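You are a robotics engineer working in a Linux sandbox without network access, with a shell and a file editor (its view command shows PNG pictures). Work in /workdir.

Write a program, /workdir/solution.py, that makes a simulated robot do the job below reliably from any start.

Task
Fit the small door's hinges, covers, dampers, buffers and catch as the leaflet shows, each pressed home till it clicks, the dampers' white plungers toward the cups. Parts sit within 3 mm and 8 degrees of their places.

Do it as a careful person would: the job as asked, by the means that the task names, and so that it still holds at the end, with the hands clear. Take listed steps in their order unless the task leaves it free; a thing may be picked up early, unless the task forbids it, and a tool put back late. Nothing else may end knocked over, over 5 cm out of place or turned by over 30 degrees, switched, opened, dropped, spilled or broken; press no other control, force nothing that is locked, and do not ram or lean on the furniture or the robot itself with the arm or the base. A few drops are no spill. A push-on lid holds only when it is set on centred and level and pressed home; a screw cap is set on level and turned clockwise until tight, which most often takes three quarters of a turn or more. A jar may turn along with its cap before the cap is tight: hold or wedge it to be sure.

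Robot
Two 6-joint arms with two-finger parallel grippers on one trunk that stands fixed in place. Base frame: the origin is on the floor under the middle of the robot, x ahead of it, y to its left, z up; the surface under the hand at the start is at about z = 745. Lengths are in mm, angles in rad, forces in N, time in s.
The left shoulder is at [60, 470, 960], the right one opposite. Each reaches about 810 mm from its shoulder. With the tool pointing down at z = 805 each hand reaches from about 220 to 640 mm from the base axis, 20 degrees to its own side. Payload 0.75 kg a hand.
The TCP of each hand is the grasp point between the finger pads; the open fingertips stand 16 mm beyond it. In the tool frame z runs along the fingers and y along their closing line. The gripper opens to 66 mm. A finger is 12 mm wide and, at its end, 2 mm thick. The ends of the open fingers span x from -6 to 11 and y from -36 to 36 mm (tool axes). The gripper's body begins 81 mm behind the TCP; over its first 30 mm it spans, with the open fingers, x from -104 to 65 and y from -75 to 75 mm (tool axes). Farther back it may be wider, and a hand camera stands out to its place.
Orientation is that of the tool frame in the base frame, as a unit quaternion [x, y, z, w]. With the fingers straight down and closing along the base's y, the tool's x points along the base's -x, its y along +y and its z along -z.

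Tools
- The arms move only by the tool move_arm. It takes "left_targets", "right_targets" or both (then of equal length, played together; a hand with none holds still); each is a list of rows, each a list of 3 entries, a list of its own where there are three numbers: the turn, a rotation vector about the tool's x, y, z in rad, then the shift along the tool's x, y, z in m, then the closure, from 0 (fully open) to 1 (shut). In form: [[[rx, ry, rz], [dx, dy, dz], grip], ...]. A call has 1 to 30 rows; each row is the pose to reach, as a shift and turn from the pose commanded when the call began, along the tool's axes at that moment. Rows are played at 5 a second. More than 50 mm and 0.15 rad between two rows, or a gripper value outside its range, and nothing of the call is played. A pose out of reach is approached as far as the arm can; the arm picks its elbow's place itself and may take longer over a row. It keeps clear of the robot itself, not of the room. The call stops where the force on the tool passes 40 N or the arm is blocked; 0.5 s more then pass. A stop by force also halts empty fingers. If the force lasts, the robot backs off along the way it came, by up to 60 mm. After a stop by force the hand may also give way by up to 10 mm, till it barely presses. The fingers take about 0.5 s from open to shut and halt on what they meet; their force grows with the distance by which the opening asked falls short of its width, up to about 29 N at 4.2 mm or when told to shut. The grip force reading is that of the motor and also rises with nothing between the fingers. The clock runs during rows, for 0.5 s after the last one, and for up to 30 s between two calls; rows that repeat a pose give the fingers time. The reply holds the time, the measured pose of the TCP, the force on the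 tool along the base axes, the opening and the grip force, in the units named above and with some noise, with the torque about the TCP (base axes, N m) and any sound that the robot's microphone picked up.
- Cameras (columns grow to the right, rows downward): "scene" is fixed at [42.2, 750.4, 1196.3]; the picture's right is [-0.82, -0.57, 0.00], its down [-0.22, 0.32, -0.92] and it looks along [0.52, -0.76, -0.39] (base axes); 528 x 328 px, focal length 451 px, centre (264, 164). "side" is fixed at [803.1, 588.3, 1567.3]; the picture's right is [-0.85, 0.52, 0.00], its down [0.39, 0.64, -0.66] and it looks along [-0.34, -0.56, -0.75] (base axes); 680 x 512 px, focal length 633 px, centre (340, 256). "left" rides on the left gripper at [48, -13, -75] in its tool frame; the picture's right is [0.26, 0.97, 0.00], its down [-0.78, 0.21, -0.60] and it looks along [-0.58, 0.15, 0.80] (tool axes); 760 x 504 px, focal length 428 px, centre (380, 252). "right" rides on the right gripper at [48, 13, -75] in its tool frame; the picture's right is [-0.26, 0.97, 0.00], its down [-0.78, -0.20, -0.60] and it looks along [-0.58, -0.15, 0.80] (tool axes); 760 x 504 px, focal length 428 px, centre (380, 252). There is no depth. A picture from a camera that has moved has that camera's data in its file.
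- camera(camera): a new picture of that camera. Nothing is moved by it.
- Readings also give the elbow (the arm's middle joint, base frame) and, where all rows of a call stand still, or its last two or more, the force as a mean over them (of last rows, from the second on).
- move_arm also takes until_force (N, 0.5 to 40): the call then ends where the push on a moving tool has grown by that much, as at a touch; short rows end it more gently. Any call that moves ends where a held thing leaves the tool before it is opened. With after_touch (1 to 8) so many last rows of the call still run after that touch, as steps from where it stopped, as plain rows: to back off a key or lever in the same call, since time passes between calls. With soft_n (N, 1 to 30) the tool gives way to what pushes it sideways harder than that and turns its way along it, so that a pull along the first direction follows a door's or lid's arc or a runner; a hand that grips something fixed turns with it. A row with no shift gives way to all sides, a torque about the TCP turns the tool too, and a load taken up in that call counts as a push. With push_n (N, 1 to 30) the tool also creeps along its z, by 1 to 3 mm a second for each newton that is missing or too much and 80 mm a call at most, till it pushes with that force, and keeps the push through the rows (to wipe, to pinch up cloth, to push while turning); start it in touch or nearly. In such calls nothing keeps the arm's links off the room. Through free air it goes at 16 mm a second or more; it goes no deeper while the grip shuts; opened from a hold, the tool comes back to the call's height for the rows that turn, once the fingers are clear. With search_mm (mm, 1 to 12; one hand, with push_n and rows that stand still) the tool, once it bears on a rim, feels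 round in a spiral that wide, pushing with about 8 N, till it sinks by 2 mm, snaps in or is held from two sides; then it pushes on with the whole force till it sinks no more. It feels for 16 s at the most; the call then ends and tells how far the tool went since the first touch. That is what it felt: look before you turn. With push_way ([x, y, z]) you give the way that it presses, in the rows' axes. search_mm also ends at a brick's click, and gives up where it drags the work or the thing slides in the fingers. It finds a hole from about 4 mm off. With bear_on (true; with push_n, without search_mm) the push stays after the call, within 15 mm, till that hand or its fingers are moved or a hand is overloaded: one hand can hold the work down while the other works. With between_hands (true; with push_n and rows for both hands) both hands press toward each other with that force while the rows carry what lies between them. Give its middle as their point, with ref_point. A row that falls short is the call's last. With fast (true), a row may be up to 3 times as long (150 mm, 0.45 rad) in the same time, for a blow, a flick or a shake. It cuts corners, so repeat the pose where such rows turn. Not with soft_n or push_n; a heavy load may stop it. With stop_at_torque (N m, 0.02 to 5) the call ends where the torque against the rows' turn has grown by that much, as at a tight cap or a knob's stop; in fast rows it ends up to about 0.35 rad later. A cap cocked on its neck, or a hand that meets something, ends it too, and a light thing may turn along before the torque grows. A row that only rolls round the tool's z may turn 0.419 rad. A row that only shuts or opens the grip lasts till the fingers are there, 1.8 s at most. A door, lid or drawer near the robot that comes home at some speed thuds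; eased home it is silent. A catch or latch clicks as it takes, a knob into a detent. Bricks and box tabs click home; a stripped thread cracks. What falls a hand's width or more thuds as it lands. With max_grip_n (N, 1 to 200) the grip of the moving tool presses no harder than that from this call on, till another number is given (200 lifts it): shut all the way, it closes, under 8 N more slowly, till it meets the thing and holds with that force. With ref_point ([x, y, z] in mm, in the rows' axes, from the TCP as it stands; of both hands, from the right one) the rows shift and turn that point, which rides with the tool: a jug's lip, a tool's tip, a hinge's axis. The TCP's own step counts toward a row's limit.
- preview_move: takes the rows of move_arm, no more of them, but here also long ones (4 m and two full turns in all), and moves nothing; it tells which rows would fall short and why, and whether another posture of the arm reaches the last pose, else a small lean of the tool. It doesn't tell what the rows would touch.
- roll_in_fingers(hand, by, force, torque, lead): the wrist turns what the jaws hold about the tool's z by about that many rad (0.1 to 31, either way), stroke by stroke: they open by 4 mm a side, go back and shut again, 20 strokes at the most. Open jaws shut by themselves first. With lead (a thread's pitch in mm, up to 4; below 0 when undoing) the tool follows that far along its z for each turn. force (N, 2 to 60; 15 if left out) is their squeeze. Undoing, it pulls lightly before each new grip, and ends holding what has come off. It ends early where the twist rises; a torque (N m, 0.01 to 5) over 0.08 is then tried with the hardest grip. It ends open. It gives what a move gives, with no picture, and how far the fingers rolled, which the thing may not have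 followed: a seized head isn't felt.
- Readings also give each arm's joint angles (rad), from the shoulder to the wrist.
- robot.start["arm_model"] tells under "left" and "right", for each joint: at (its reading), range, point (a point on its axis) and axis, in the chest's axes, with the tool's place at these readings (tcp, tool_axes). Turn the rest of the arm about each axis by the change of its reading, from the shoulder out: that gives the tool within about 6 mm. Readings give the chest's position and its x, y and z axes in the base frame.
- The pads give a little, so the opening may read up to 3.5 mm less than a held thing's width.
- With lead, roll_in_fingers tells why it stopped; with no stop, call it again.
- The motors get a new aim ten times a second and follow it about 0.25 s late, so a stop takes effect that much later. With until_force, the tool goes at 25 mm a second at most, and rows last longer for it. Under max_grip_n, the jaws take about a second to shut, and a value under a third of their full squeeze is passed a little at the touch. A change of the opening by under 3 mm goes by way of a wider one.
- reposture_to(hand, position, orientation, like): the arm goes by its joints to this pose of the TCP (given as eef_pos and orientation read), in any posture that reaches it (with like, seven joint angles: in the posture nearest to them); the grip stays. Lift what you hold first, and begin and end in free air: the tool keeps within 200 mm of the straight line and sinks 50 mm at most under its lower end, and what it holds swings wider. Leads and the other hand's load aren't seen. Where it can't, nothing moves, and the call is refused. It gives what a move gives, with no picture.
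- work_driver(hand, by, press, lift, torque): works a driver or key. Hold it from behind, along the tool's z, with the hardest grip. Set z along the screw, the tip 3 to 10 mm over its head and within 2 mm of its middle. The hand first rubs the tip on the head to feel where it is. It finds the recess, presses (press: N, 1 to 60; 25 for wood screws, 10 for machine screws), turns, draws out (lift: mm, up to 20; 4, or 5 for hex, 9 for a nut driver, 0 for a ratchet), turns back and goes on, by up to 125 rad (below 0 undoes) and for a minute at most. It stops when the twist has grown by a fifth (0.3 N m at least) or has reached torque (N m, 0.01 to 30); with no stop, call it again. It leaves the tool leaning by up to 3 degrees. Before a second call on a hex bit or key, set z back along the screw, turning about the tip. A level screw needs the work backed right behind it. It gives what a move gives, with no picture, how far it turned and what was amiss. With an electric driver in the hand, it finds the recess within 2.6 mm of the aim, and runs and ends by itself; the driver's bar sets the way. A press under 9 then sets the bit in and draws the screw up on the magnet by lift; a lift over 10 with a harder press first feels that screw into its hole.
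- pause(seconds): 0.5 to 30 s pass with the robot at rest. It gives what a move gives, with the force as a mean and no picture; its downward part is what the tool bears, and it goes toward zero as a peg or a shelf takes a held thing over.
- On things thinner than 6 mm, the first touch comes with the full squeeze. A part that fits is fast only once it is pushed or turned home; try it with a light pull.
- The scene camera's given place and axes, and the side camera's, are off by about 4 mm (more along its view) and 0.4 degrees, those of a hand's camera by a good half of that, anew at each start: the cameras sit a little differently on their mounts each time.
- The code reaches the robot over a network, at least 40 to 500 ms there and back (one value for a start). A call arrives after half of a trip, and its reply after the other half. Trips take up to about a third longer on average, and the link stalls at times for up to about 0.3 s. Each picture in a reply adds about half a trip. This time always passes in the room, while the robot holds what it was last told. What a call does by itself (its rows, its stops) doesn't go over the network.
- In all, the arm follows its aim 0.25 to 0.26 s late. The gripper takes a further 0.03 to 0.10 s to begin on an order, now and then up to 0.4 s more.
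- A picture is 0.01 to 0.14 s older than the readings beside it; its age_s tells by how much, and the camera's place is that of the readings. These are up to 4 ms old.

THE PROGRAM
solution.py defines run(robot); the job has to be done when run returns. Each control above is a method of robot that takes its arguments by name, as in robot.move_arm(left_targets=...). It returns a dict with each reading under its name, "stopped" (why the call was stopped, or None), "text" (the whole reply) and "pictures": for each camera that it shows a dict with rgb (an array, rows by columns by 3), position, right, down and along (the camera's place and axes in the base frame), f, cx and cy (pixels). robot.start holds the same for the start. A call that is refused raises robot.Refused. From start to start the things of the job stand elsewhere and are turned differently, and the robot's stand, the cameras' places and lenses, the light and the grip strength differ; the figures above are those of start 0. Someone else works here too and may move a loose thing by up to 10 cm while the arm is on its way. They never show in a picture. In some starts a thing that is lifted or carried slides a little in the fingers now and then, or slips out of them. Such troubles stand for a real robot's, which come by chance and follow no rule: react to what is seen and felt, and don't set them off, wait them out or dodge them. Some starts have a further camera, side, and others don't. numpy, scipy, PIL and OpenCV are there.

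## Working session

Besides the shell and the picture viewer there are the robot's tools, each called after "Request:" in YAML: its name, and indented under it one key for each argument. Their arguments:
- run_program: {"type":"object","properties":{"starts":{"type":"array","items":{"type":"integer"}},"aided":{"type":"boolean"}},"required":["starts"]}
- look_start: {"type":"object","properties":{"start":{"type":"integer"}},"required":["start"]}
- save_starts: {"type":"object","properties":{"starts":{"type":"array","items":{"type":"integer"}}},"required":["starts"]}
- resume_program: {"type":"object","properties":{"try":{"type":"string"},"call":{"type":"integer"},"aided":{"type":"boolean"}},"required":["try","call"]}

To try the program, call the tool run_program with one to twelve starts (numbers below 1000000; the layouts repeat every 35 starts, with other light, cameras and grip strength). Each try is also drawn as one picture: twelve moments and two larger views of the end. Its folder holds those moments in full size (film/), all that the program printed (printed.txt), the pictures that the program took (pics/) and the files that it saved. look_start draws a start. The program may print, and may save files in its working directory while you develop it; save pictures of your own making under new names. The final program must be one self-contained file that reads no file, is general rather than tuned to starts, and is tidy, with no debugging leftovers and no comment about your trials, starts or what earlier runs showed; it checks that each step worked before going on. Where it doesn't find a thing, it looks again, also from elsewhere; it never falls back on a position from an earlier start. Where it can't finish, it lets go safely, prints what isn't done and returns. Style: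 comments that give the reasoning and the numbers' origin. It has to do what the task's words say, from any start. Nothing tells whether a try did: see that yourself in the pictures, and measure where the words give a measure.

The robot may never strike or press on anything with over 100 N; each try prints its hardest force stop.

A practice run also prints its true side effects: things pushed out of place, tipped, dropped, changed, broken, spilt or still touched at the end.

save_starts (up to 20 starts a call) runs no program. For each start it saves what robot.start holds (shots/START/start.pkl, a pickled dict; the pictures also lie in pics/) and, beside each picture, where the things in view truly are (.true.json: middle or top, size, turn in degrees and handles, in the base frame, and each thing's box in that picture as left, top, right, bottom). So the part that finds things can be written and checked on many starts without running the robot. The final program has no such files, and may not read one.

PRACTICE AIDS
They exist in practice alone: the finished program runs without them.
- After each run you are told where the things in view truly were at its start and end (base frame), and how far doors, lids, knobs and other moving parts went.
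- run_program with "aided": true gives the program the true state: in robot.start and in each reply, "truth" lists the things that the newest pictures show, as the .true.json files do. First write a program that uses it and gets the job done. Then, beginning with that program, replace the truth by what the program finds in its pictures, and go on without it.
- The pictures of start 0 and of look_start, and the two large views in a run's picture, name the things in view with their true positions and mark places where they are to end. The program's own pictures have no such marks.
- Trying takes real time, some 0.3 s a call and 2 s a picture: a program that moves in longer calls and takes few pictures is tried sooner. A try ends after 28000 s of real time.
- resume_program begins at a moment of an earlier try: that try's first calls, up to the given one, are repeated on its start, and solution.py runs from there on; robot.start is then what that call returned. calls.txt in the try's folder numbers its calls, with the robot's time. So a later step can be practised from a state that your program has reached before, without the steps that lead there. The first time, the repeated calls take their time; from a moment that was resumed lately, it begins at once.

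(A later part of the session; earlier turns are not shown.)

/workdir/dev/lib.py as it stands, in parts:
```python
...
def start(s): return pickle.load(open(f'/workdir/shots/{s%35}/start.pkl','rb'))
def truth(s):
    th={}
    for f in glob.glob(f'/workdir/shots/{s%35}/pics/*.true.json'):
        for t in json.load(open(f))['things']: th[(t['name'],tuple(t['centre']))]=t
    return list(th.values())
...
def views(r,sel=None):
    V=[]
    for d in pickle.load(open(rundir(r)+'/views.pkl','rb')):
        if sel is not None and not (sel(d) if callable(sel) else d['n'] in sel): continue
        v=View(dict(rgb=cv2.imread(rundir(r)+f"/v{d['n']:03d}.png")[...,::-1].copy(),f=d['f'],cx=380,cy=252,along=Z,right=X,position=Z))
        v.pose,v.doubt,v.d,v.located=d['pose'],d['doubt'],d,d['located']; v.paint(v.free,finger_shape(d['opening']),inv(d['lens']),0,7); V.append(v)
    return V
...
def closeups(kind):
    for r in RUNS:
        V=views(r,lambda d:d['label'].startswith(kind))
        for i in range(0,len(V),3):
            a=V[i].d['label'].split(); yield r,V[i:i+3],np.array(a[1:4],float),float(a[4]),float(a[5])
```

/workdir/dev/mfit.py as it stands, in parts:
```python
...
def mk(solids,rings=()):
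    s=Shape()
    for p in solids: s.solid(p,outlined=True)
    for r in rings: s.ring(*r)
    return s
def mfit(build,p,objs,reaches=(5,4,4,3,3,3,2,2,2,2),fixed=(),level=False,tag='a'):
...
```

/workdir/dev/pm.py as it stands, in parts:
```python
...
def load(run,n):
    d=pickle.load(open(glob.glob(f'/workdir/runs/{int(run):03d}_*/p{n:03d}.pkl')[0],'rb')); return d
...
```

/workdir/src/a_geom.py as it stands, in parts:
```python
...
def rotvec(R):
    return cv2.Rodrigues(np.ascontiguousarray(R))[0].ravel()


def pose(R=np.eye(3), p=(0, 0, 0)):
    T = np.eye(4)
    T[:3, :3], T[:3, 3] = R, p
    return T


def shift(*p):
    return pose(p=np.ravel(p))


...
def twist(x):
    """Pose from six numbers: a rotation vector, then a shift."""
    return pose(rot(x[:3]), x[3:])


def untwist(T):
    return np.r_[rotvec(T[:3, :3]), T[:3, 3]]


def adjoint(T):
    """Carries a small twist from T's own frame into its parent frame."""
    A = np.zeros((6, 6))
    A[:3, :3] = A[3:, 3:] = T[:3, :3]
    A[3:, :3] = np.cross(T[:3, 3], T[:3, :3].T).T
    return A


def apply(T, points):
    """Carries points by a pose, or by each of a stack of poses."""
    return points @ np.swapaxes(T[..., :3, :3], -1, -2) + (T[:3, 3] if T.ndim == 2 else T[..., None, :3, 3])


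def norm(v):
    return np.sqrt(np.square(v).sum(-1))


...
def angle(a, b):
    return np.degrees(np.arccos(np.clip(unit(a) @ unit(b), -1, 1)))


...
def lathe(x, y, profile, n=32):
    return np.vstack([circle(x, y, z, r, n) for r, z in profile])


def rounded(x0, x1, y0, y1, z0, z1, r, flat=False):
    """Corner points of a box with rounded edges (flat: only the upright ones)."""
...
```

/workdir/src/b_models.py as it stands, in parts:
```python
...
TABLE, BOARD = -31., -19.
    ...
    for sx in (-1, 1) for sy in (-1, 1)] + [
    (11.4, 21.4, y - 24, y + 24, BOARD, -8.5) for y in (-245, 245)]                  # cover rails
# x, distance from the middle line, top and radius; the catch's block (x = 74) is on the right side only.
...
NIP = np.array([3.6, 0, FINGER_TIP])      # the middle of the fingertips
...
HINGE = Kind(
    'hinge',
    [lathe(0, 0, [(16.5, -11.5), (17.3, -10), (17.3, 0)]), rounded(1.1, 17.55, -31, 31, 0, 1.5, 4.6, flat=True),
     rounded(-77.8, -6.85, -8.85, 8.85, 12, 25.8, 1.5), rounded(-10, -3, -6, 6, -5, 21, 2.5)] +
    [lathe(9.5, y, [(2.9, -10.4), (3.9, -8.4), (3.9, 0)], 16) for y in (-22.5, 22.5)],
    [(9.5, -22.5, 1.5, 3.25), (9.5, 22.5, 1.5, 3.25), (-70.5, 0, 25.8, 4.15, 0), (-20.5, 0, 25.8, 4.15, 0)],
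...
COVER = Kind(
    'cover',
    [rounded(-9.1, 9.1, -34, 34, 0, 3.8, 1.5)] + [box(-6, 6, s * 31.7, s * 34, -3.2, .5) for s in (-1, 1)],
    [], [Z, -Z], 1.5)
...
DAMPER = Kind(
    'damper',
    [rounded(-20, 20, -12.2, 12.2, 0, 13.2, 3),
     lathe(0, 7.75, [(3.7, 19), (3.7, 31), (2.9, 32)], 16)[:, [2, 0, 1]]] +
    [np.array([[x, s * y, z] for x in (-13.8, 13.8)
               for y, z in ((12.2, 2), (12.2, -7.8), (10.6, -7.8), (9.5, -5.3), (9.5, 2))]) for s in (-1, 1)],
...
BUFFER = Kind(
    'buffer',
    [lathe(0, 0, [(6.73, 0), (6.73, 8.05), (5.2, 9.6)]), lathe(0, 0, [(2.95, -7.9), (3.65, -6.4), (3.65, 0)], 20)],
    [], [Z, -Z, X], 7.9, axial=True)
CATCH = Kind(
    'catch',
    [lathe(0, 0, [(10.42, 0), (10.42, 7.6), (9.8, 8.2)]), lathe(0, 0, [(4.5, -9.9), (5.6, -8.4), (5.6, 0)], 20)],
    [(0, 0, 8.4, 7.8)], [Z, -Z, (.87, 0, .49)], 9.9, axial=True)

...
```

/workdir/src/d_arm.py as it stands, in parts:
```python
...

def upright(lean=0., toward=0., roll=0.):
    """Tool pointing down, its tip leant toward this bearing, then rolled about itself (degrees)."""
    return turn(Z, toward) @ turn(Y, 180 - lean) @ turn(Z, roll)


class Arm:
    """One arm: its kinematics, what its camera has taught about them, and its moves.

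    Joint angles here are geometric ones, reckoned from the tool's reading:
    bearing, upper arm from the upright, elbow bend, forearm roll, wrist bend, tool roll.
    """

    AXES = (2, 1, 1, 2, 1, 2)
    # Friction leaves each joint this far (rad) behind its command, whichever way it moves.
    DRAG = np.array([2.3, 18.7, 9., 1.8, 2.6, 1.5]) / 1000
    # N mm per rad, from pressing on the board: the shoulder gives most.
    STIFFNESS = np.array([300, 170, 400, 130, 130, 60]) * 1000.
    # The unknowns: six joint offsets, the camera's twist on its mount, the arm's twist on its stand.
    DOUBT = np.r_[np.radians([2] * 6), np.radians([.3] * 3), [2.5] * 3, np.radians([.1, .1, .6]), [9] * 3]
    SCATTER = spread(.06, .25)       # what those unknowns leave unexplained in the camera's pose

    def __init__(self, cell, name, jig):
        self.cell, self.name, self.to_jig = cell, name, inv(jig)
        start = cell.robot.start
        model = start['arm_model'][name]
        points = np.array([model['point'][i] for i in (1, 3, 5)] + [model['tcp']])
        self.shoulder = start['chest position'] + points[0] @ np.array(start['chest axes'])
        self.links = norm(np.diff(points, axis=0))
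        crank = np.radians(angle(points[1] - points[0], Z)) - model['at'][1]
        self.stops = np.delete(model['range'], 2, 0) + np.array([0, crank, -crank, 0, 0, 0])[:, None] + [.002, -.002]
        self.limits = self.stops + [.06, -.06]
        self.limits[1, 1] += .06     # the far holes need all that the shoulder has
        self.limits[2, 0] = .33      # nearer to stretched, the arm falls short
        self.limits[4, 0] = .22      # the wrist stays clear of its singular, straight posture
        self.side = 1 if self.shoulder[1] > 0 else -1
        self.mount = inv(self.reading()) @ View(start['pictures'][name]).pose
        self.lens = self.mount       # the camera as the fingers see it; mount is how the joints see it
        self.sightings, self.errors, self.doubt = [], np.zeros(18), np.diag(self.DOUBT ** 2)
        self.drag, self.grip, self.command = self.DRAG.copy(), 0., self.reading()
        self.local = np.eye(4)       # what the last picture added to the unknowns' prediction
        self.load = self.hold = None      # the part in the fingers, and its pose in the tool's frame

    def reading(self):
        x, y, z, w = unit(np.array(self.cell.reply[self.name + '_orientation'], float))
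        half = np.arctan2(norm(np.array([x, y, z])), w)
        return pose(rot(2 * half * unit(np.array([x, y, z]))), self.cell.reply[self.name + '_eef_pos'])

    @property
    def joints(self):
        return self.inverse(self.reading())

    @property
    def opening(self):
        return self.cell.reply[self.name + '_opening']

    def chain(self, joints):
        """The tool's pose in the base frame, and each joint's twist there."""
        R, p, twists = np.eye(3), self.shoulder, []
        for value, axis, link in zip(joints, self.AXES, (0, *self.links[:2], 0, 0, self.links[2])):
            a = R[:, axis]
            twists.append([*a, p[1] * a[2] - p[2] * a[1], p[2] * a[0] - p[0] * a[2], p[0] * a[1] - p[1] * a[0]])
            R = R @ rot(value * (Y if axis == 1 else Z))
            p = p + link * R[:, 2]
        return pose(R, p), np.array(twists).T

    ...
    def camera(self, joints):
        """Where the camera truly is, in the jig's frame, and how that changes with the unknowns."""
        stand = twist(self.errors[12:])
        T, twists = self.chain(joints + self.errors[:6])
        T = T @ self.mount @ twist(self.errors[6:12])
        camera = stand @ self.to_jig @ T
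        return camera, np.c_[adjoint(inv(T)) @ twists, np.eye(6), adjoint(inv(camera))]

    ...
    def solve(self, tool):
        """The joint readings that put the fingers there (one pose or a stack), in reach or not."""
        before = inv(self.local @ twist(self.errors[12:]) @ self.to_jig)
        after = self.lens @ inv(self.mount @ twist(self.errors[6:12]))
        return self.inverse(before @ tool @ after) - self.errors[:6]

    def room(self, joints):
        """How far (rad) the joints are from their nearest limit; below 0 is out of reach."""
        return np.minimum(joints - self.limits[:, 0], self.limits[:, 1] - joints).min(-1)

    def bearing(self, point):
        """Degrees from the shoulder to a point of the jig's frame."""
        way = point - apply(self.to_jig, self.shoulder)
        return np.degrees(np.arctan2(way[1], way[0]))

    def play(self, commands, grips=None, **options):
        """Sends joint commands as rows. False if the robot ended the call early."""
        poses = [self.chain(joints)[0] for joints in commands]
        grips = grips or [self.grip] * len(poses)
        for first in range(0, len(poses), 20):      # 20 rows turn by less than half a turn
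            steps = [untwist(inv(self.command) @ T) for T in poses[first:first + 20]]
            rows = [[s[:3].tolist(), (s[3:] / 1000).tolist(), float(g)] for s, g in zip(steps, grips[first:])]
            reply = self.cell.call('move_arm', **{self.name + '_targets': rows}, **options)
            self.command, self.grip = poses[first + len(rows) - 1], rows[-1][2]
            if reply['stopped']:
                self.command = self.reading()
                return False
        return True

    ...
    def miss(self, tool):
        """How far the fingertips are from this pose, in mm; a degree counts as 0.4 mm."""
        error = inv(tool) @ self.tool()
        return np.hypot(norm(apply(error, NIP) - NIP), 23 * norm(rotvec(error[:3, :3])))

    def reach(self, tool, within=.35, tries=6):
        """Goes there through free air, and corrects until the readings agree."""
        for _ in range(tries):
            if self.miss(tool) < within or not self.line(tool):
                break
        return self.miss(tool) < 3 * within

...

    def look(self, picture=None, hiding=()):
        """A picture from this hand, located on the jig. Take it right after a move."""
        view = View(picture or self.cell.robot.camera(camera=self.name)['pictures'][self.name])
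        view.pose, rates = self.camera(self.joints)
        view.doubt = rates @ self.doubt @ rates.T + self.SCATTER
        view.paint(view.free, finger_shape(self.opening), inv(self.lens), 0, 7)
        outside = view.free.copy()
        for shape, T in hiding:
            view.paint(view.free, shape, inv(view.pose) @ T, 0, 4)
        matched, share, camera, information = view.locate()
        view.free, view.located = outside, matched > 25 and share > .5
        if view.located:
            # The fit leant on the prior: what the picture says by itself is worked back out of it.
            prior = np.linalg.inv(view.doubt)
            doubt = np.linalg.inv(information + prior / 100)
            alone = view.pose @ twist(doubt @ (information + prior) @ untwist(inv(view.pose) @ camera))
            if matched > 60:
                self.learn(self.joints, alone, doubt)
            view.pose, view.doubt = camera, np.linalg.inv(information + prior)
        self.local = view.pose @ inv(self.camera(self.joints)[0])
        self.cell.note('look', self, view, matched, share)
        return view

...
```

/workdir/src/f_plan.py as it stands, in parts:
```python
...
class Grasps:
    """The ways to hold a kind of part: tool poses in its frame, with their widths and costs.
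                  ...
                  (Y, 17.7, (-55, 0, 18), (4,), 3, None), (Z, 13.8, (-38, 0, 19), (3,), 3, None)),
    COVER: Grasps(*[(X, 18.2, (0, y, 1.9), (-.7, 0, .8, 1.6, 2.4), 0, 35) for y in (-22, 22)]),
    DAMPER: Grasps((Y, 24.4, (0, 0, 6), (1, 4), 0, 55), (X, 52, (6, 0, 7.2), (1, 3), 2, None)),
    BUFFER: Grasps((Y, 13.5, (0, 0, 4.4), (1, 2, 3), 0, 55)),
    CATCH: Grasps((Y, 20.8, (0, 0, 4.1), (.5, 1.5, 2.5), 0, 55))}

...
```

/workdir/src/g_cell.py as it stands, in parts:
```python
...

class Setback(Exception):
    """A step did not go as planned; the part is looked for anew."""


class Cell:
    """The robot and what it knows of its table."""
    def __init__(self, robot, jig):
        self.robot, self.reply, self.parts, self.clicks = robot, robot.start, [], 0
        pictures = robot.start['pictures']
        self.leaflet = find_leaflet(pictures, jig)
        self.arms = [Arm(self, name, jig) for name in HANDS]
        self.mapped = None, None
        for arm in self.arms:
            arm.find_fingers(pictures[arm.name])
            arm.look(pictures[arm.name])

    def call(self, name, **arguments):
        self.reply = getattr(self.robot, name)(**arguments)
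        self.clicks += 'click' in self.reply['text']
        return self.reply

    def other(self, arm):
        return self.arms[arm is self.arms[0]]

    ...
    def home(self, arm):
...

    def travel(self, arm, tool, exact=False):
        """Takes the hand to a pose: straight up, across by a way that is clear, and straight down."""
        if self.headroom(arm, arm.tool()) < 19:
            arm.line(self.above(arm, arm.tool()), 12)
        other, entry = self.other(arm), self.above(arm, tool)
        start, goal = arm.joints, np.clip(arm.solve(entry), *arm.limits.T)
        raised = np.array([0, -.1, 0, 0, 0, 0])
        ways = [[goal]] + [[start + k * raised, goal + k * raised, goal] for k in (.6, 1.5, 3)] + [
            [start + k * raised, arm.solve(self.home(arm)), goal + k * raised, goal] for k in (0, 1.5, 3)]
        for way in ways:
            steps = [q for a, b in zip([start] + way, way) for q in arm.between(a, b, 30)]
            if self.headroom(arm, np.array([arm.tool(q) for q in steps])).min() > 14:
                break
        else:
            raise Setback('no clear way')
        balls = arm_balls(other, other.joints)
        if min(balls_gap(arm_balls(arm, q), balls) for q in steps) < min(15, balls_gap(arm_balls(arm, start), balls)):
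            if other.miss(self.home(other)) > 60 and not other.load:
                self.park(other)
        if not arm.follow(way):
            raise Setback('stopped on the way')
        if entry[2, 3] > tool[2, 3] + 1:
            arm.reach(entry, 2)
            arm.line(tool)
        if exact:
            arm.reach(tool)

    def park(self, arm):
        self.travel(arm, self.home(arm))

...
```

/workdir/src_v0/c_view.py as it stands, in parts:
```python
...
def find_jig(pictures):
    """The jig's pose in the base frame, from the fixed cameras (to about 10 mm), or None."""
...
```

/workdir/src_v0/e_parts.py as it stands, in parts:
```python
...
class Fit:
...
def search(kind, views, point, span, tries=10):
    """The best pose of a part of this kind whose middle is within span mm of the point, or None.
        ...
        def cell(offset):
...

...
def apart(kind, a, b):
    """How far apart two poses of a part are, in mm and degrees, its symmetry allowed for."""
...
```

```bash
cd /workdir/dev && cat > t.py <<'E'
from mfit import *
print({t['name']:t['size'] for t in truth(7)})
def plug(p): return mk([lathe(0,0,[(p['R']-p['b'],0),(p['R'],p['b']+.05),(p['R'],p['h']-p['c']),(p['R']-p['c'],p['h'])]),lathe(0,0,[(p['r']-p['e'],-p['L']),(p['r'],-p['L']+p['f']),(p['r'],0)],20)],[(0,0,p['h']+p['mh'],p['m'],0)] if 'm' in p else [])
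for name,kind,P,tag in (('catch',CATCH,dict(R=10.42,h=8.2,c=.6,b=.3,r=5.6,L=9.9,e=1.1,f=1.5,m=7.8,mh=.2),'a'),('buffer',BUFFER,dict(R=6.73,h=9.6,c=1.55,b=.3,r=3.65,L=7.9,e=.7,f=1.5),'b')):
    objs=[];tl=[]
    for r,V,p,yaw,tilt in closeups(name):
        f=search(kind,V,p,8)
        if f and f.share>.4: objs.append([f.pose,V]); tl.append(tilt)
    mfit(plug,P,objs,tag=tag)
    print([(t,round(angle(T[:3,2],Z),1),round(float(T[2,3]),1)) for (T,V),t in zip(objs,tl)])
E
OMP_NUM_THREADS=1 python t.py; grep -h label -r /dev/null; python - <<'E'
import pickle
print(sorted({d['label'].split()[0] for d in pickle.load(open('/workdir/runs/008_start1/views.pkl','rb')) if d['label']}))
E
```

```text
{'press-in hinge': [62.0, 96.0, 40.0], 'cup cover': [68.0, 17.0, 7.0], 'hinge damper': [24.0, 52.0, 21.0], 'door buffer': [14.0, 13.0, 18.0], 'magnet catch': [21.0, 20.0, 19.0], 'door jig board': [720.0, 280.0, 37.0], 'small cabinet door': [360.0, 190.0, 19.0]}
0.88 {'R': (10.21, 0.05), 'h': (7.79, 0.11), 'c': (-0.05, 0.06), 'b': (-0.17, 0.06), 'r': (5.64, 0.05), 'L': (9.77, 0.22), 'e': (0.84, 0.21), 'f': (1.63, 0.35), 'm': (7.48, 0.02), 'mh': (1.15, 0.1)}
[(14.0, np.float64(61.0), -21.4), (105.0, np.float64(0.9), -21.1), (-155.0, np.float64(0.6), -20.8), (-102.0, np.float64(179.3), -21.5), (-177.0, np.float64(0.6), -9.0), (138.0, np.float64(179.5), -20.9), (160.0, np.float64(4.7), -8.5), (-80.0, np.float64(59.9), -22.0), (-81.0, np.float64(0.6), -21.5), (-71.0, np.float64(0.4), -9.0), (-40.0, np.float64(0.8), -9.0), (170.0, np.float64(61.5), -9.4), (99.0, np.float64(0.3), -8.8)]
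0.89 {'R': (6.73, 0.02), 'h': (9.47, 0.16), 'c': (1.34, 0.19), 'b': (0.08, 0.15), 'r': (3.72, 0.06), 'L': (7.97, 0.24), 'e': (1.11, 0.38), 'f': (1.26, 0.28)}
[(148.0, np.float64(1.0), -10.9), (151.0, np.float64(1.8), -11.1), (88.0, np.float64(89.9), -12.2), (125.0, np.float64(0.9), -22.8), (-141.0, np.float64(179.6), -20.8), (-110.0, np.float64(0.2), -10.8), (-84.0, np.float64(0.4), -22.9), (-140.0, np.float64(0.2), -10.8), (80.0, np.float64(0.5), -11.0), (-5.0, np.float64(1.3), -10.8), (108.0, np.float64(0.3), -23.0), (-167.0, np.float64(0.7), -22.8), (167.0, np.float64(2.6), -10.9), (48.0, np.float64(0.4), -10.9), (113.0, np.float64(0.8), -22.9), (83.0, np.float64(0.9), -22.8), (49.0, np.float64(0.5), -23.0), (-161.0, np.float64(0.8), -10.6), (-169.0, np.float64(0.6), -10.9), (103.0, np.float64(0.4), -23.3), (103.0, np.float64(0.3), -23.0), (-85.0, np.float64(88.4), -24.4), (-38.0, np.float64(0.5), -10.7), (-30.0, np.float64(0.2), -11.0), (160.0, np.float64(2.0), -10.5), (-89.0, np.float64(89.0), -12.2)]
['buffer', 'catch', 'damper', 'hinge', 'survey']
```

```bash
cd /workdir && grep -h ">>" runs/0*/log.txt | sed 's/"[a-z]* joints allow[^"]*"//; s/[0-9.]\+/N/g' | sort | uniq -c | sort -rn | head -14 | cut -c1-420; grep -n -B3 -A3 "other arm" runs/009*/log.txt | cut -c1-260 | head -24
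```

```text
    452    >> None []
      5    >> None [, 'heard: snap']
      3    >> None ['left hand out of reach, approached as far as the arm can: row N (row N: joint N at its end (N is at the shoulder); short by N mm and N rad)', ]
      2    >> stopped in row N (left hand): the force on the tool passed its limit at N N (the readings are from after the stop); the commanded pose is now the measured one [, 'stopped in row N (left hand): the force on the tool passed its limit at N N (the readings are from after the stop); the commanded pose is now the measured one']
      2    >> stopped in row N (left hand): the force on the tool passed its limit at N N (the readings are from after the stop); the commanded pose is now the measured one ['stopped in row N (left hand): the force on the tool passed its limit at N N (the readings are from after the stop); the commanded pose is now the measured one']
      2    >> None [, 'heard: pop']
      2    >> None ['right hand out of reach, approached as far as the arm can: row N (row N: the arm would meet the other arm; short by N mm and N rad)', ]
      1    >> stopped in row N (right hand): the force on the tool passed its limit at N N (the readings are from after the stop); the commanded pose is now the measured one [, 'stopped in row N (right hand): the force on the tool passed its limit at N N (the readings are from after the stop); the commanded pose is now the measured one']
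      1    >> None ['left hand out of reach, approached as far as the arm can: row N (row N: the arm would meet the other arm; short by N mm and N rad)', ]
runs/009_start7/log.txt-370-== hover catch calls 211 cpu 21
runs/009_start7/log.txt-371-   >> None ["right joints allow a turn about the tool's z of: [4.887, -1.047]"]
runs/009_start7/log.txt-372-   >> None ["right joints allow a turn about the tool's z of: [2.967, -2.967]"]
runs/009_start7/log.txt:373:   >> None ['left hand out of reach, approached as far as the arm can: row 6 (row 6: the arm would meet the other arm; short by 5.0 mm and 0.017 rad)', "left joints allow a turn about the tool's z of: [3.142, 0.0]"]
runs/009_start7/log.txt-374-   >> None ["right joints allow a turn about the tool's z of: [3.142, -2.967]"]
runs/009_start7/log.txt-375-   >> None ["right joints allow a turn about the tool's z of: [3.142, -2.967]"]
runs/009_start7/log.txt-376-   >> None ["right joints allow a turn about the tool's z of: [3.142, -2.967]"]
runs/009_start7/log.txt:377:   >> None ['right hand out of reach, approached as far as the arm can: row 1 (row 1: the arm would meet the other arm; short by 9.0 mm and 0.017 rad)', "right joints allow a turn about the tool's z of: [3.142, -2.967]"]
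runs/009_start7/log.txt-378-   >> None ["right joints allow a turn about the tool's z of: [3.142, -2.967]"]
runs/009_start7/log.txt-379-   >> None ["right joints allow a turn about the tool's z of: [3.142, -2.967]"]
runs/009_start7/log.txt-380-  look 54 hover catch right 37 0.89 res [-0.01  0.    0.01] [ 0.08 -0.01 -0.13]
--
runs/009_start7/log.txt-425-   press held 30 F [ 7.01  5.25 22.2 ] tip [ -3.03  -1.84 -10.19] rot [-0.3   0.85 -0.43] c-q [ -0.97  75.93  32.4    6.24  37.31 -12.17] open 19.6
runs/009_start7/log.txt-426-   >> None ["right joints allow a turn about the tool's z of: [2.967, -2.967]"]
runs/009_start7/log.txt-427-   >> None ["right joints allow a turn about the tool's z of: [2.967, -2.967]"]
runs/009_start7/log.txt:428:   >> None ['right hand out of reach, approached as far as the arm can: row 4 (row 4: the arm would meet the other arm; short by 8.0 mm and 0.0 rad)', "right joints allow a turn about the tool's z of: [2.967, -2.967]"]
runs/009_start7/log.txt-429-== check catch calls 246 cpu 22
runs/009_start7/log.txt-430-  look 60 check catch right 40 0.89 res [-0.03 -0.    0.01] [ 0.09  0.1  -0.11]
runs/009_start7/log.txt-431-  look 61 check catch left 327 0.93 res [ 0.03 -0.03  0.02] [-0.05 -0.04 -0.01]
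```

```bash
cd /workdir && cp -r src src_v1 && python - <<'E'
import re
def sub(f,a,b,n=1):
    s=open(f).read(); assert a in s,(f,a); open(f,'w').write(s.replace(a,b,n))
f='src/b_models.py'
sub(f,"(11.4, 21.4, y - 24, y + 24, BOARD, -8.5) for y in (-245, 245)]                  # cover rails","(12, 22, y - 24, y + 24, BOARD, -9.8) for y in (-245, 245)]                      # cover rails")
sub(f,"[rounded(-9.1, 9.1, -34, 34, 0, 3.8, 1.5)] + [box(-6, 6, s * 31.7, s * 34, -3.2, .5) for s in (-1, 1)],","[rounded(-8.35, 8.35, -33.85, 33.85, 0, 5.6, 1.8)] + [box(-8.4, 8.4, s * 31.9, s * 34, -1.5, .3) for s in (-1, 1)],")
sub(f,"[lathe(0, 0, [(6.73, 0), (6.73, 8.05), (5.2, 9.6)]), lathe(0, 0, [(2.95, -7.9), (3.65, -6.4), (3.65, 0)], 20)],\n    [], [Z, -Z, X], 7.9, axial=True)",
 "[lathe(0, 0, [(6.73, 0), (6.73, 8.1), (5.4, 9.5)]), lathe(0, 0, [(2.7, -8), (3.7, -6.7), (3.7, 0)], 20)],\n    [], [Z, -Z, X], 8, axial=True)")
sub(f,"[lathe(0, 0, [(10.42, 0), (10.42, 7.6), (9.8, 8.2)]), lathe(0, 0, [(4.5, -9.9), (5.6, -8.4), (5.6, 0)], 20)],\n    [(0, 0, 8.4, 7.8)], [Z, -Z, (.87, 0, .49)], 9.9, axial=True)",
 "[lathe(0, 0, [(10.25, 0), (10.25, 7.9)]), lathe(0, 0, [(7.5, 7.5), (7.5, 9)], 24),\n     lathe(0, 0, [(4.7, -9.9), (5.65, -8.3), (5.65, 0)], 20)],\n    [(0, 0, 9, 7.5, 0)], [Z, -Z, (.87, 0, .49), X], 9.9, axial=True)")
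f='src/f_plan.py'
sub(f,"COVER: Grasps(*[(X, 18.2, (0, y, 1.9), (-.7, 0, .8, 1.6, 2.4), 0, 35) for y in (-22, 22)]),","COVER: Grasps(*[(X, 16.8, (0, y, 2.8), (0, .8, 1.6, 2.4), 0, 35) for y in (-20, 20)]),")
sub(f,"CATCH: Grasps((Y, 20.8, (0, 0, 4.1),","CATCH: Grasps((Y, 20.5, (0, 0, 4),")
f='src/d_arm.py'; s=open(f).read()
a=s.index("    def play(self"); b=s.index("    def look(self, picture")
new='''    def rates(self, point):
        """How the hand turns, and this point of it moves, with each joint (in the jig's axes)."""
        T, twists = self.chain(self.joints + self.errors[:6])
        tool = self.tool()
        return adjoint(shift(-apply(tool, point)) @ tool @ inv(T)) @ twists

    def play(self, aims, grips=None):
        """Sends aims for the joints as rows of move_arm."""
        aims = np.clip(aims, *(self.stops.T + self.SAG))
        grips = grips or [self.grip] * len(aims)
        for first in range(0, len(aims), 20):      # 20 rows turn by less than half a turn
            origin = inv(self.chain(self.aim - self.SAG)[0])
            steps = [untwist(origin @ self.chain(aim - self.SAG)[0]) for aim in aims[first:first + 20]]
            rows = [[s[:3].tolist(), (s[3:] / 1000).tolist(), float(g)] for s, g in zip(steps, grips[first:])]
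            reply = self.cell.call('move_arm', **{self.name + '_targets': rows})
            self.aim, self.grip = aims[first + len(rows) - 1], rows[-1][2]
            if reply['stopped'] or 'out of reach' in reply['text']:
                self.aim = self.joints + self.SAG * bool(reply['stopped'])
                raise Setback(reply['stopped'] or 'the arm fell short')

    def between(self, first, last, stride=45.):
        """Joint angles after first up to last, no more than stride mm and 0.13 rad apart."""
        for n in itertools.count(1):
            steps = np.linspace(first, last, n + 1)
            poses = [self.chain(joints)[0] for joints in steps]
            moves = np.array([untwist(inv(a) @ b) for a, b in zip(poses, poses[1:])])
            if norm(moves[:, 3:]).max() < stride and norm(moves[:, :3]).max() < .13:
                return list(steps[1:])

    def follow(self, path):
        """Moves along joint waypoints, leading each joint by its friction.

        At the end the lead is taken back, which stops the joints from creeping on.
        """
        joints, aims = self.joints, [self.aim]
        for waypoint in np.clip(path, *self.limits.T):
            last, lead = joints, self.DRAG * np.clip((waypoint - joints) / .002, -1, 1)
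            if np.abs(waypoint - joints).max() > .05:      # all joints are to set out together
                aims += self.between(aims[-1], joints + lead + (waypoint - joints) * .05)
            aims += self.between(aims[-1], waypoint + lead)
            joints = waypoint
        self.play(aims[1:] + [aims[-1]] * 2 + [joints])
        self.observe(last, 0)

    def observe(self, before, trail):
        """The true aim wanders by millimetres as the arm moves; how the joints followed tells where it is."""
        joints = self.joints
        self.aim = joints + np.where(np.abs(joints - before) > .003 + .1 * self.DRAG,
                                     np.sign(joints - before) * self.DRAG * trail,
                                     np.clip(self.aim - joints, -self.DRAG, self.DRAG))

    def line(self, tool, step=8.):
        """Moves the fingers straight to this pose, step mm a row."""
        first = self.tool()
        way = untwist(inv(first) @ tool)
        n = int(max(norm(way[3:]) / step, norm(way[:3]) / .08)) + 1
        self.follow([self.solve(first @ twist(way * k / n)) for k in range(1, n + 1)])

    def relax(self):
        """Takes all lead and all push off the joints."""
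        self.play(self.between(self.aim, self.joints, 8.))

    def steer(self, point, down, aside, tilt):
        """One small step of a point of the hand: down mm, aside in x and y, and a turn about it."""
        joints, rates = self.joints, self.rates(point)
        step = np.linalg.solve(rates, np.r_[tilt, 0, 0, -down])
        # The shoulder has 25 mm of slack, and taking that up scatters the aim: the others steer sideways.
        levers = np.maximum(norm(rates[3:].T), 20)
        ease = np.array([1, 0, .3, .5, 1, 0]) / levers
        sideways = rates[3:5] * ease
        step += ease * (sideways.T @ np.linalg.solve(sideways @ sideways.T + .02 * np.eye(2), aside))
        onward = step * (self.aim - joints) > np.abs(step) * self.DRAG / 2
        worth = np.abs(step) * levers > np.where(onward, .03, [.12, .8, .3, .15, .12, .03])
        self.play(self.between(self.aim, np.where(worth, joints + step + np.sign(step) * .8 * self.DRAG, self.aim)))
        self.observe(joints, 1)

    def lower(self, tool, point=NIP, short=0., within=.5):
        """Feeds the hand straight down until it is short mm over this pose; False if it meets something first.

        The steps shrink on the way, and wait until the point (tool frame) is on its line.
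        """
        stalled = 0
        for _ in range(50):
            now = self.tool()
            error = apply(tool, point) - apply(now, point)
            left, tilt = -error[2] - short, rotvec(tool[:3, :3] @ now[:3, :3].T)
            astray = norm(error[:2]) - within - .15 * max(left - 1, 0)
            self.cell.note('lower', self, left, error, tilt)
            if (left < .35 and astray < 0) or left < -2 or self.cell.heard:
                return True
            down = np.clip(left, 0, np.clip(left / 3, 1, 6)) * (1 if astray < 0 else .4 if left > 2.5 else 0)
            self.steer(point, down, .8 * error[:2], .6 * tilt * max(0, 1 - .004 / max(norm(tilt), 1e-6)))
            if down > .3:
                stalled = (stalled + 1) * (apply(now, point)[2] - apply(self.tool(), point)[2] < .2 * min(down, 1))
            if stalled > 5 or (stalled > 1 and self.force[2] > 3.5):
                break
        return False

    def press(self, point, most):
        """Presses this point of the hand straight down, ever harder, until a sound is heard or the force is most N.

        The aims follow the joints as they give way, so that the seat may guide the part.
        """
        force, rest = 1.5, self.joints
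        for _ in range(40):
            if self.cell.heard:
                break
            before, rates = apply(self.tool(), point)[2], self.rates(point)
            rest = np.clip(rest, self.joints - .0015, self.joints + .0015)
            feed = np.linalg.solve(rates, [0, 0, 0, 0, 0, -.7])
            aim = rest + feed + self.DRAG * np.clip(feed / .0006, -.8, .8) - rates[5] * force / self.STIFFNESS
            self.play(self.between(self.aim, aim, 5.) + [aim] * 2)
            self.cell.note('press', self, force, before - apply(self.tool(), point)[2])
            if before - apply(self.tool(), point)[2] < .4:
                if self.force[2] > most or force > 1.5 * most:
                    break
                force += 1.5

    def set_grip(self, *openings):
        """Sets the fingers to these openings, one a row (0: squeeze), while the arm holds still."""
        self.play([self.aim] * len(openings), [float(np.clip(1 - opening / 66, 0, 1)) for opening in openings])

'''
s=s[:a]+new+s[b:]
s=s.replace('''    # Friction leaves each joint this far (rad) behind its command, whichever way it moves.
    DRAG = np.array([2.3, 18.7, 9., 1.8, 2.6, 1.5]) / 1000
''','''    # A joint's aim is where it would rest without friction: SAG (rad) beyond its command, for the arm's weight.
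    # Friction leaves it DRAG behind its aim, whichever way it moves. Both were measured in slow sweeps.
    SAG = np.array([0, 18., 6., 0, 0, 0]) / 1000
    DRAG = np.array([2.5, 22., 6., 2.5, 3., 2.]) / 1000
''')
s=s.replace("self.drag, self.grip, self.command = self.DRAG.copy(), 0., self.reading()","self.grip, self.aim = 0., self.joints")
s=s.replace('''    def chain(self, joints):''','''    @property
    def force(self):
        return self.cell.reply.get(self.name + '_mean force') or self.cell.reply[self.name + '_force']

    def chain(self, joints):''')
s=s.replace('''def upright(lean''','''class Setback(Exception):
    """A step did not go as planned; the hands are freed and the part is looked for anew."""


def upright(lean''')
open(f,'w').write(s)
E
cd dev && cat > dbg.py <<'E'
from lib import *
import traceback
KINDS={'press-in hinge':HINGE,'hinge damper':DAMPER,'door buffer':BUFFER,'magnet catch':CATCH,'cup cover':COVER}
def which(robot):
    p=robot.start['left_eef_pos']+robot.start['right_eef_pos']
    return int(np.argmin([np.abs(np.array(start(s)['left_eef_pos']+start(s)['right_eef_pos'])-p).sum() for s in range(35)]))
LOG=dict(n=0,L=[],label='',calls=0,F=[],S=[])
def note(s,what,*k):
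    if what=='look':
        arm,view,matched,share=k
        e=untwist(inv(arm.camera(arm.joints)[0])@view.pose); n=LOG['n']; view.n=n
        print('  look',n,LOG['label'],arm.name,int(matched),round(share,2),'res',np.degrees(e[:3]),e[3:])
        cv2.imwrite(f'v{n:03d}.png',view.rgb[...,::-1],[cv2.IMWRITE_PNG_COMPRESSION,1])
        LOG['L'].append(dict(n=n,h=arm.name,label=LOG['label'],pose=view.pose,doubt=view.doubt,f=view.focal,opening=arm.opening,lens=arm.lens,joints=arm.joints,located=view.located,matched=matched,share=share,
           tools={a.name:(a.tool(),a.opening,a.hold) for a in getattr(s,'arms',[])},parts=[(p.kind.name,p.pose) for p in s.parts])); LOG['n']+=1
        pickle.dump(LOG['L'],open('views.pkl','wb'))
    elif what=='lower':
        a,left,e,tilt=k; print('     low %.1f'%left,e[:2],np.degrees(tilt).round(1),'F',np.round(a.force,1),'u',((a.aim-a.joints)*1000).round().astype(int))
    elif what=='press':
        a,f,sank=k; print('     prs %.1f sank %.2f'%(f,sank),'F',np.round(a.force,1),'at',apply(a.tool()@a.hold,np.zeros(3)) if a.load else apply(a.tool(),NIP),a.opening)
    else: print(' *',what,*[fmt(x) if getattr(x,'shape',0)==(4,4) else x for x in k])
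Cell.note=note
_call=Cell.call
def call(s,name,**kw):
    r=_call(s,name,**kw); LOG['calls']+=1
    extra=[l for l in r['text'].split('\n') if not l.startswith(('left_','right_','time_s','chest','stops so far')) and 'mean force' not in l and 'joints allow' not in l]
    if extra or r['stopped']: print('   >>',extra or r['stopped'])
    return r
Cell.call=call
_follow=Arm.follow
def follow(a,path,*k,**kw):
    q0=a.joints; r=_follow(a,path,*k,**kw); LOG['F'].append((a.name,LOG['label'],q0,np.array(path),a.joints,a.load is not None)); pickle.dump(LOG['F'],open('follow.pkl','wb')); return r
Arm.follow=follow
def label(t): LOG['label']=t; print('==',t,'calls',LOG['calls'],'cpu',round(time.process_time()))
def fmt(T): e=untwist(T); return f'{e[3:]} deg {np.degrees(e[:3]).round(1)}'
E
cat > exp3.py <<'E'
from dbg import *
def run(robot):
    sys.stdout=open('log.txt','w',1)
    c=Cell(robot,find_jig(robot.start['pictures'])); c.heard=set()
    for a in c.arms:
        c.park(c.other(a))
        for p,lean,roll in (((-90,110,70),10,40),((50,130,60),45,0),((-150,350,70),0,-60),((73,0,70),48,0),((-200,100,50),-30,0)):
            p=np.array(p)*[1,a.side,1.]; T=pose(upright(lean,a.bearing(p),roll),p)
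            if a.room(a.solve(T))<0: print('skip'); continue
            label(f'{p}'); a.follow([a.solve(shift(0,0,70)@T)]); a.follow([a.solve(shift(0,0,25)@T)]); n=LOG['calls']; ok=a.lower(T,NIP,8.7,.3); m=LOG['calls']; ok2=a.lower(T,NIP,5.5,.4); print('DONE',ok,ok2,m-n,LOG['calls']-m)
            a.follow([a.solve(shift(0,0,70)@T)])
E
cd .. && python - <<'E'
s=open('src/g_cell.py').read()
s=s.replace('''class Setback(Exception):
    """A step did not go as planned; the part is looked for anew."""


''','')
s=s.replace("self.robot, self.reply, self.parts, self.clicks = robot, robot.start, [], 0","self.robot, self.reply, self.parts = robot, robot.start, []\n        self.heard = set()      # the sounds since this was last cleared: a part snaps home, or pops loose")
s=s.replace("        self.clicks += 'click' in self.reply['text']\n","        self.heard.update(sound for sound in ('snap', 'pop') if sound in self.reply['text'].partition('heard:')[2])\n")
s=s.replace("def travel(self, arm, tool, exact=False):","def travel(self, arm, tool):")
s=s.replace('''        if not arm.follow(way):
            raise Setback('stopped on the way')
        if entry[2, 3] > tool[2, 3] + 1:
            arm.reach(entry, 2)
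            arm.line(tool)
        if exact:
            arm.reach(tool)
''','''        arm.follow(way)
''')
s=s.replace("if other.miss(self.home(other)) > 60 and not other.load:","if norm((self.home(other) - other.tool())[:3, 3]) > 60 and not other.load:")
open('src/g_cell.py','w').write(s)
E
cd dev && python -c "import exp3"
```

```text
(no output)
```

Request:
run_program:
  starts: [7,29]

```text
start 7: the program ran to its end; ended at 380 s after 378 calls; force stops 0; side effects: none; picture: runs/016_start7/film.png
truly, at the start (base frame, mm): press-in hinge middle [363.0, -96.0, 759.0], turned 2.0 degrees; press-in hinge middle [378.0, -253.0, 767.0], turned -39.0 degrees; cup cover middle [570.0, 225.0, 768.0], turned -90.0 degrees; cup cover middle [570.0, -265.0, 768.0], turned -90.0 degrees; hinge damper middle [384.0, 35.0, 767.0], turned 84.0 degrees; hinge damper middle [440.0, -431.0, 755.0], turned 141.0 degrees; door buffer middle [514.0, 359.0, 754.0], turned 150.0 degrees; door buffer middle [527.0, -444.0, 754.0], turned 65.0 degrees; magnet catch middle [562.0, -359.0, 766.0], turned 14.0 degrees; door jig board middle [520.0, -20.0, 763.0], turned -90.0 degrees; small cabinet door middle [553.0, -20.0, 766.0], turned -90.0 degrees
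truly, at the end (base frame, mm): press-in hinge middle [363.0, -96.0, 759.0], turned 2.0 degrees; press-in hinge middle [378.0, -253.0, 767.0], turned -39.0 degrees; cup cover middle [570.0, 225.0, 768.0], turned -90.0 degrees; cup cover middle [570.0, -265.0, 768.0], turned -90.0 degrees; hinge damper middle [384.0, 35.0, 767.0], turned 84.0 degrees; hinge damper middle [440.0, -431.0, 755.0], turned 141.0 degrees; door buffer middle [514.0, 359.0, 754.0], turned 150.0 degrees; door buffer middle [527.0, -444.0, 754.0], turned 65.0 degrees; magnet catch middle [562.0, -359.0, 766.0], turned 14.0 degrees; door jig board middle [520.0, -20.0, 763.0], turned -90.0 degrees; small cabinet door middle [553.0, -20.0, 766.0], turned -90.0 degrees

start 29: the program ran to its end; ended at 313 s after 352 calls; force stops 0; side effects: none; picture: runs/016_start29/film.png
truly, at the start (base frame, mm): press-in hinge middle [539.0, 340.0, 759.0], turned 80.0 degrees; press-in hinge middle [387.0, -217.0, 762.0], turned 129.0 degrees; cup cover middle [570.0, 175.0, 768.0], turned -90.0 degrees; cup cover middle [570.0, -315.0, 768.0], turned -90.0 degrees; hinge damper middle [425.0, 290.0, 767.0], turned 42.0 degrees; hinge damper middle [367.0, -460.0, 755.0], turned -14.0 degrees; door buffer middle [586.0, 243.0, 766.0], turned 59.0 degrees; door buffer middle [651.0, -294.0, 766.0], turned -33.0 degrees; magnet catch middle [629.0, -416.0, 766.0], turned 8.0 degrees; door jig board middle [520.0, -70.0, 763.0], turned -90.0 degrees; small cabinet door middle [553.0, -70.0, 766.0], turned -90.0 degrees
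truly, at the end (base frame, mm): press-in hinge middle [539.0, 340.0, 759.0], turned 80.0 degrees; press-in hinge middle [387.0, -217.0, 762.0], turned 129.0 degrees; cup cover middle [570.0, 175.0, 768.0], turned -90.0 degrees; cup cover middle [570.0, -315.0, 768.0], turned -90.0 degrees; hinge damper middle [425.0, 290.0, 767.0], turned 42.0 degrees; hinge damper middle [367.0, -460.0, 755.0], turned -14.0 degrees; door buffer middle [586.0, 243.0, 766.0], turned 59.0 degrees; door buffer middle [651.0, -294.0, 766.0], turned -33.0 degrees; magnet catch middle [629.0, -416.0, 766.0], turned 8.0 degrees; door jig board middle [520.0, -70.0, 763.0], turned -90.0 degrees; small cabinet door middle [553.0, -70.0, 766.0], turned -90.0 degrees; door leaflet middle [796.0, -137.0, 878.0], turned -89.0 degrees
```

```bash
cd /workdir && grep -h "DONE\|skip\|>>" runs/016*/log.txt | tr '\n' ';'; echo; sed -n 3,62p runs/016_start7/log.txt | cut -c1-130
```

```text
DONE True True 30 5;DONE True True 14 16;DONE False False 15 32;skip;skip;DONE False False 50 20;skip;DONE False True 24 6;DONE False False 50 24;DONE True True 26 17;DONE True True 33 6;DONE False True 15 31;DONE False True 50 42;skip;DONE False True 15 8;DONE False True 50 22;skip;DONE True False 37 6;DONE True True 15 2;DONE True True 12 8;
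== [-90. 110.  70.] calls 1 cpu 5
     low 16.3 [0.44 0.36] [ 0.   0.2 -0. ] F [-3.   2.6 -0.3] u [ 2  0  0 -2  0  0]
     low 14.1 [-0.62  0.87] [0.4 0.5 0. ] F [ 0.5 -1.2  1.4] u [ 1 22  6  0 -3 -2]
     low 9.1 [ 1.33 -1.  ] [-0.2 -0.2  0. ] F [-3.2  3.3  0. ] u [ 2 22  4  0  3 -2]
     low 9.5 [-0.99  0.2 ] [0.2 0.3 0. ] F [-1.1  0.7  0.8] u [ 1 19  6  0 -3 -2]
     low 7.8 [-0.99  0.09] [0.1 0.2 0.3] F [-3.6  2.4  0.2] u [-2 19  6  0 -3  2]
     low 7.6 [-1.69  0.99] [0.3 0.4 0.4] F [-1.3  1.5  1.1] u [-2 20  6  0 -3  0]
     low 8.7 [-2.08  1.39] [0.4 0.5 0. ] F [-3.3  3.8 -1.2] u [-2 22 -6 -1  3 -2]
     low 9.3 [-0.78  0.92] [ 0.1 -0.1 -0.1] F [-4.6  3.8 -0.1] u [-2 20 -6  2  3 -1]
     low 8.7 [-1.18  1.01] [ 0.1 -0.1 -0.1] F [ 1.2 -1.   1.9] u [-2 19  6  2 -3 -1]
     low 6.9 [ 0.09 -0.11] [-0.1 -0.2 -0.1] F [ 0.3 -0.4 -0.5] u [-2 20  6  2  3 -1]
     low 6.4 [ 0.63 -0.61] [-0.2 -0.4  0.1] F [-1.2  0.8  1.8] u [-2 20  6  3 -3  2]
     low 4.6 [-0.43  0.38] [ 0.1 -0.   0.1] F [ 1.4 -1.2  1.2] u [-2 17  6  2 -3  2]
     low 4.3 [-0.53  0.37] [ 0.1 -0.   0.1] F [ 1.5 -0.4  0.8] u [-2 19  6  2 -3  2]
     low 4.1 [-0.6   0.58] [0.2 0.1 0.1] F [ 0.1 -0.2  1. ] u [-2 21  6  2 -3  2]
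     low 3.9 [-0.58  0.34] [0.1 0.1 0.1] F [ 0.  -0.2  1. ] u [-1 17  6  0  2  2]
     low 3.7 [-0.57  0.14] [0.1 0.1 0.1] F [-1.5  0.8  0.2] u [-2 19  5  0 -2  2]
     low 3.6 [-0.47  0.14] [0.1 0.1 0.1] F [-0.6  1.1 -0.4] u [-2 19  6  0 -3  2]
     low 3.3 [-0.34  0.23] [-0.   0.   0.1] F [-1.1  0.9  0.7] u [-2 17  6  0 -3  2]
     low 3.2 [-0.35  0.23] [-0.   0.   0.1] F [-2.3  2.7  0.1] u [-2 19  6  0 -3  2]
     low 3.1 [-0.35  0.23] [-0.   0.   0.1] F [-2.2  2.4  0.1] u [-2 19  6  0 -3  2]
     low 3.1 [-0.35  0.23] [-0.   0.   0.1] F [-1.8  1.3 -0.1] u [-2 19  6  0 -3  2]
     low 2.8 [-0.25  0.33] [-0.   0.   0.1] F [-0.6  1.   1.1] u [-2 19  6  0 -3  2]
     low 2.6 [-0.15 -0.08] [-0.   0.   0.1] F [-0.8  1.5  1.5] u [-2 20  3  0 -2  2]
     low 2.4 [-0.15 -0.08] [-0.   0.   0.1] F [-0.7  0.4  1. ] u [-2 19  6  0 -3  2]
     low 2.3 [-0.05  0.02] [-0.   0.   0.1] F [-0.7 -0.3 -0.3] u [-2 19  6  0 -3  2]
     low 2.2 [-1.17  1.42] [0.2 0.3 0.1] F [0.2 0.2 0.4] u [-1 17  6 -1 -3  2]
     low 1.9 [-1.43  0.21] [0.1 0.2 0.1] F [-1.9  1.2  0. ] u [ 0 19 -6  0  3  0]
     low 2.2 [-0.14 -0.46] [-0.1 -0.3  0.1] F [-3.6  3.7 -0.7] u [-2 16 -6  3  3 -2]
     low 2.1 [-0.38 -0.06] [-0.1 -0.2  0.1] F [ 0.8 -0.2  0.8] u [-2 16  6  2 -3 -2]
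     low 1.8 [-0.05 -0.3 ] [-0.2 -0.2  0.1] F [ 0.1 -0.2  1.2] u [-1 18  6  0 -3  0]
     low 1.4 [ 0.05 -0.37] [-0.1 -0.3  0.1] F [-0.1 -0.5  1.3] u [-2 18  6  2 -3 -1]
     low 1.1 [ 0.05 -0.47] [-0.1 -0.3  0.1] F [ 0.4 -0.3  0.4] u [-2 18  6  2 -3 -2]
     low -0.6 [-0.33  0.21] [-0.  -0.1 -0. ] F [ 2.  -0.7  0.3] u [-2 16  4  2 -3  1]
     low -2.5 [ 0.67 -0.37] [ 0.1 -0.2 -0. ] F [-0.3 -0.1  0.7] u [-2 18  6  3 -3  0]
     low 0.7 [ 0.67 -0.37] [ 0.1 -0.2 -0. ] F [-0.3 -0.1  0.7] u [-2 18  6  3 -3  0]
     low 0.5 [ 0.93 -0.77] [-0.1 -0.4  0.1] F [-1.1  1.9 -0.4] u [ 2 16  6  3  3  2]
     low 0.5 [0.71 0.37] [-0.  0.  0.] F [-1.3  0.4  1.3] u [ 1 17  5  2 -3 -2]
     low 0.3 [0.47 0.67] [0.  0.1 0. ] F [ 0.6 -1.2 -0.2] u [ 2 17  4  2 -1 -2]
     low 0.2 [0.47 0.57] [0.  0.1 0. ] F [-2.   1.2  1. ] u [ 2 17  4  3  0 -2]
     low 0.1 [0.47 0.57] [0.  0.1 0. ] F [-1.5  0.6  0.4] u [ 2 17  3  3  0 -2]
     low 0.2 [-0.29  0.06] [-0.  0.  0.] F [-2.3  1.2  1.5] u [ 1 15 -6  3  3 -2]
DONE True True 33 6
== [ 50. 130.  60.] calls 43 cpu 5
     low 19.0 [-0.27  4.4 ] [ 0.1 -0.   0.2] F [0.1 0.6 0.3] u [0 0 0 1 0 1]
     low 14.7 [-1.39 -0.88] [-0.7 -0.2  0.4] F [-0.5  0.8  1.3] u [ 2 18  6  3  3  2]
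     low 10.0 [-0.59  0.22] [-0.2 -0.6 -0.3] F [ 0.  -0.3  1.1] u [-1 22  6  3 -3 -2]
     low 9.0 [-0.99  1.22] [0.1 0.1 0.1] F [ 1.6 -1.2  1.8] u [-1 21  6 -3 -3  2]
     low 6.7 [0.76 0.16] [-0.2 -0.3  0.2] F [-0.2 -0.8  0.8] u [ 2 20  6  1  3  2]
     low 6.9 [0.11 0.5 ] [ 0.  -0.   0.2] F [ 1.3 -1.3  1.7] u [ 2 21  5  3 -3 -2]
     low 6.8 [-0.03  0.75] [-0.1  0.1  0.2] F [ 0.6 -0.4  1.5] u [ 2 21  5  3 -3 -2]
     low 6.7 [-0.56  0.55] [ 0.3  0.1 -0.2] F [ 1.6 -0.1  0.7] u [ 2 21  5  2 -3 -2]
     low 6.3 [-0.45  0.42] [ 0.2  0.1 -0.2] F [ 0.9 -0.3  1.6] u [ 2 22  4  3  3 -2]
     low 4.9 [-0.13 -0.88] [-0.2 -0.1  0. ] F [-0.7  0.8  1.8] u [ 0 21  5 -3  3  2]
     low 5.0 [ 0.05 -0.16] [-0.2  0.5  0.4] F [ 1.5 -0.9  0.7] u [-2 20  6 -3 -3  2]
     low 5.1 [-0.02  0.1 ] [ 0.3  0.2 -0.1] F [-2.7  1.8  0.9] u [-2 21 -6 -2 -2 -2]
     low 5.4 [-0.25  0.42] [ 0.4  0.2 -0.1] F [-2.1  1.5  1.2] u [-2 21 -5 -3 -2  2]
     low 5.5 [-0.46  0.15] [ 0.3  0.4 -0.3] F [-2.5  2.7  0.7] u [-1 22 -6  3  3 -2]
     low 5.6 [-0.44  0.51] [0.3 0.3 0. ] F [-3.2  2.8  0.1] u [ 1 21 -4 -3  3  2]
     low 8.8 [-0.54  0.51] [0.3 0.3 0. ] F [-2.4  1.6  0.2] u [ 2 21 -5 -2  3  2]
```

```bash
cd /workdir && python - <<'E'
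def sub(f,a,b,n=1):
    s=open(f).read(); assert a in s,(f,a); open(f,'w').write(s.replace(a,b,n))
sub('src/d_arm.py','''        onward = step * (self.aim - joints) > np.abs(step) * self.DRAG / 2
        worth = np.abs(step) * levers > np.where(onward, .03, [.12, .8, .3, .15, .12, .03])
        self.play(self.between(self.aim, np.where(worth, joints + step + np.sign(step) * .8 * self.DRAG, self.aim)))
''','''        slack = np.maximum(.75 * self.DRAG - np.sign(step) * (self.aim - joints), 0)
        worth = np.abs(step) * levers > .03 + .06 * slack * levers
        self.play(self.between(self.aim, self.aim + worth * (step + np.sign(step) * slack)))
''')
sub('dev/dbg.py',"def label(t)","""_play=Arm.play
def play(a,aims,*k):
    q0,a0=a.joints,a.aim; r=_play(a,aims,*k); LOG['S'].append((a.name,LOG['label'],len(aims),q0,a0,a.aim,a.joints,np.array(a.force),a.cell.reply['time_s'])); return r
Arm.play=play
def dump(): pickle.dump(LOG['S'],open('steps.pkl','wb'))
def label(t)""")
s=open('dev/exp3.py').read()+"    dump()\n"; open('dev/exp3.py','w').write(s.replace("((73,0,70),48,0),","((73,0,70),55,0),").replace("((50,130,60),45,0)","((50,130,60),48,0)"))
E
```

```text
(no output)
```

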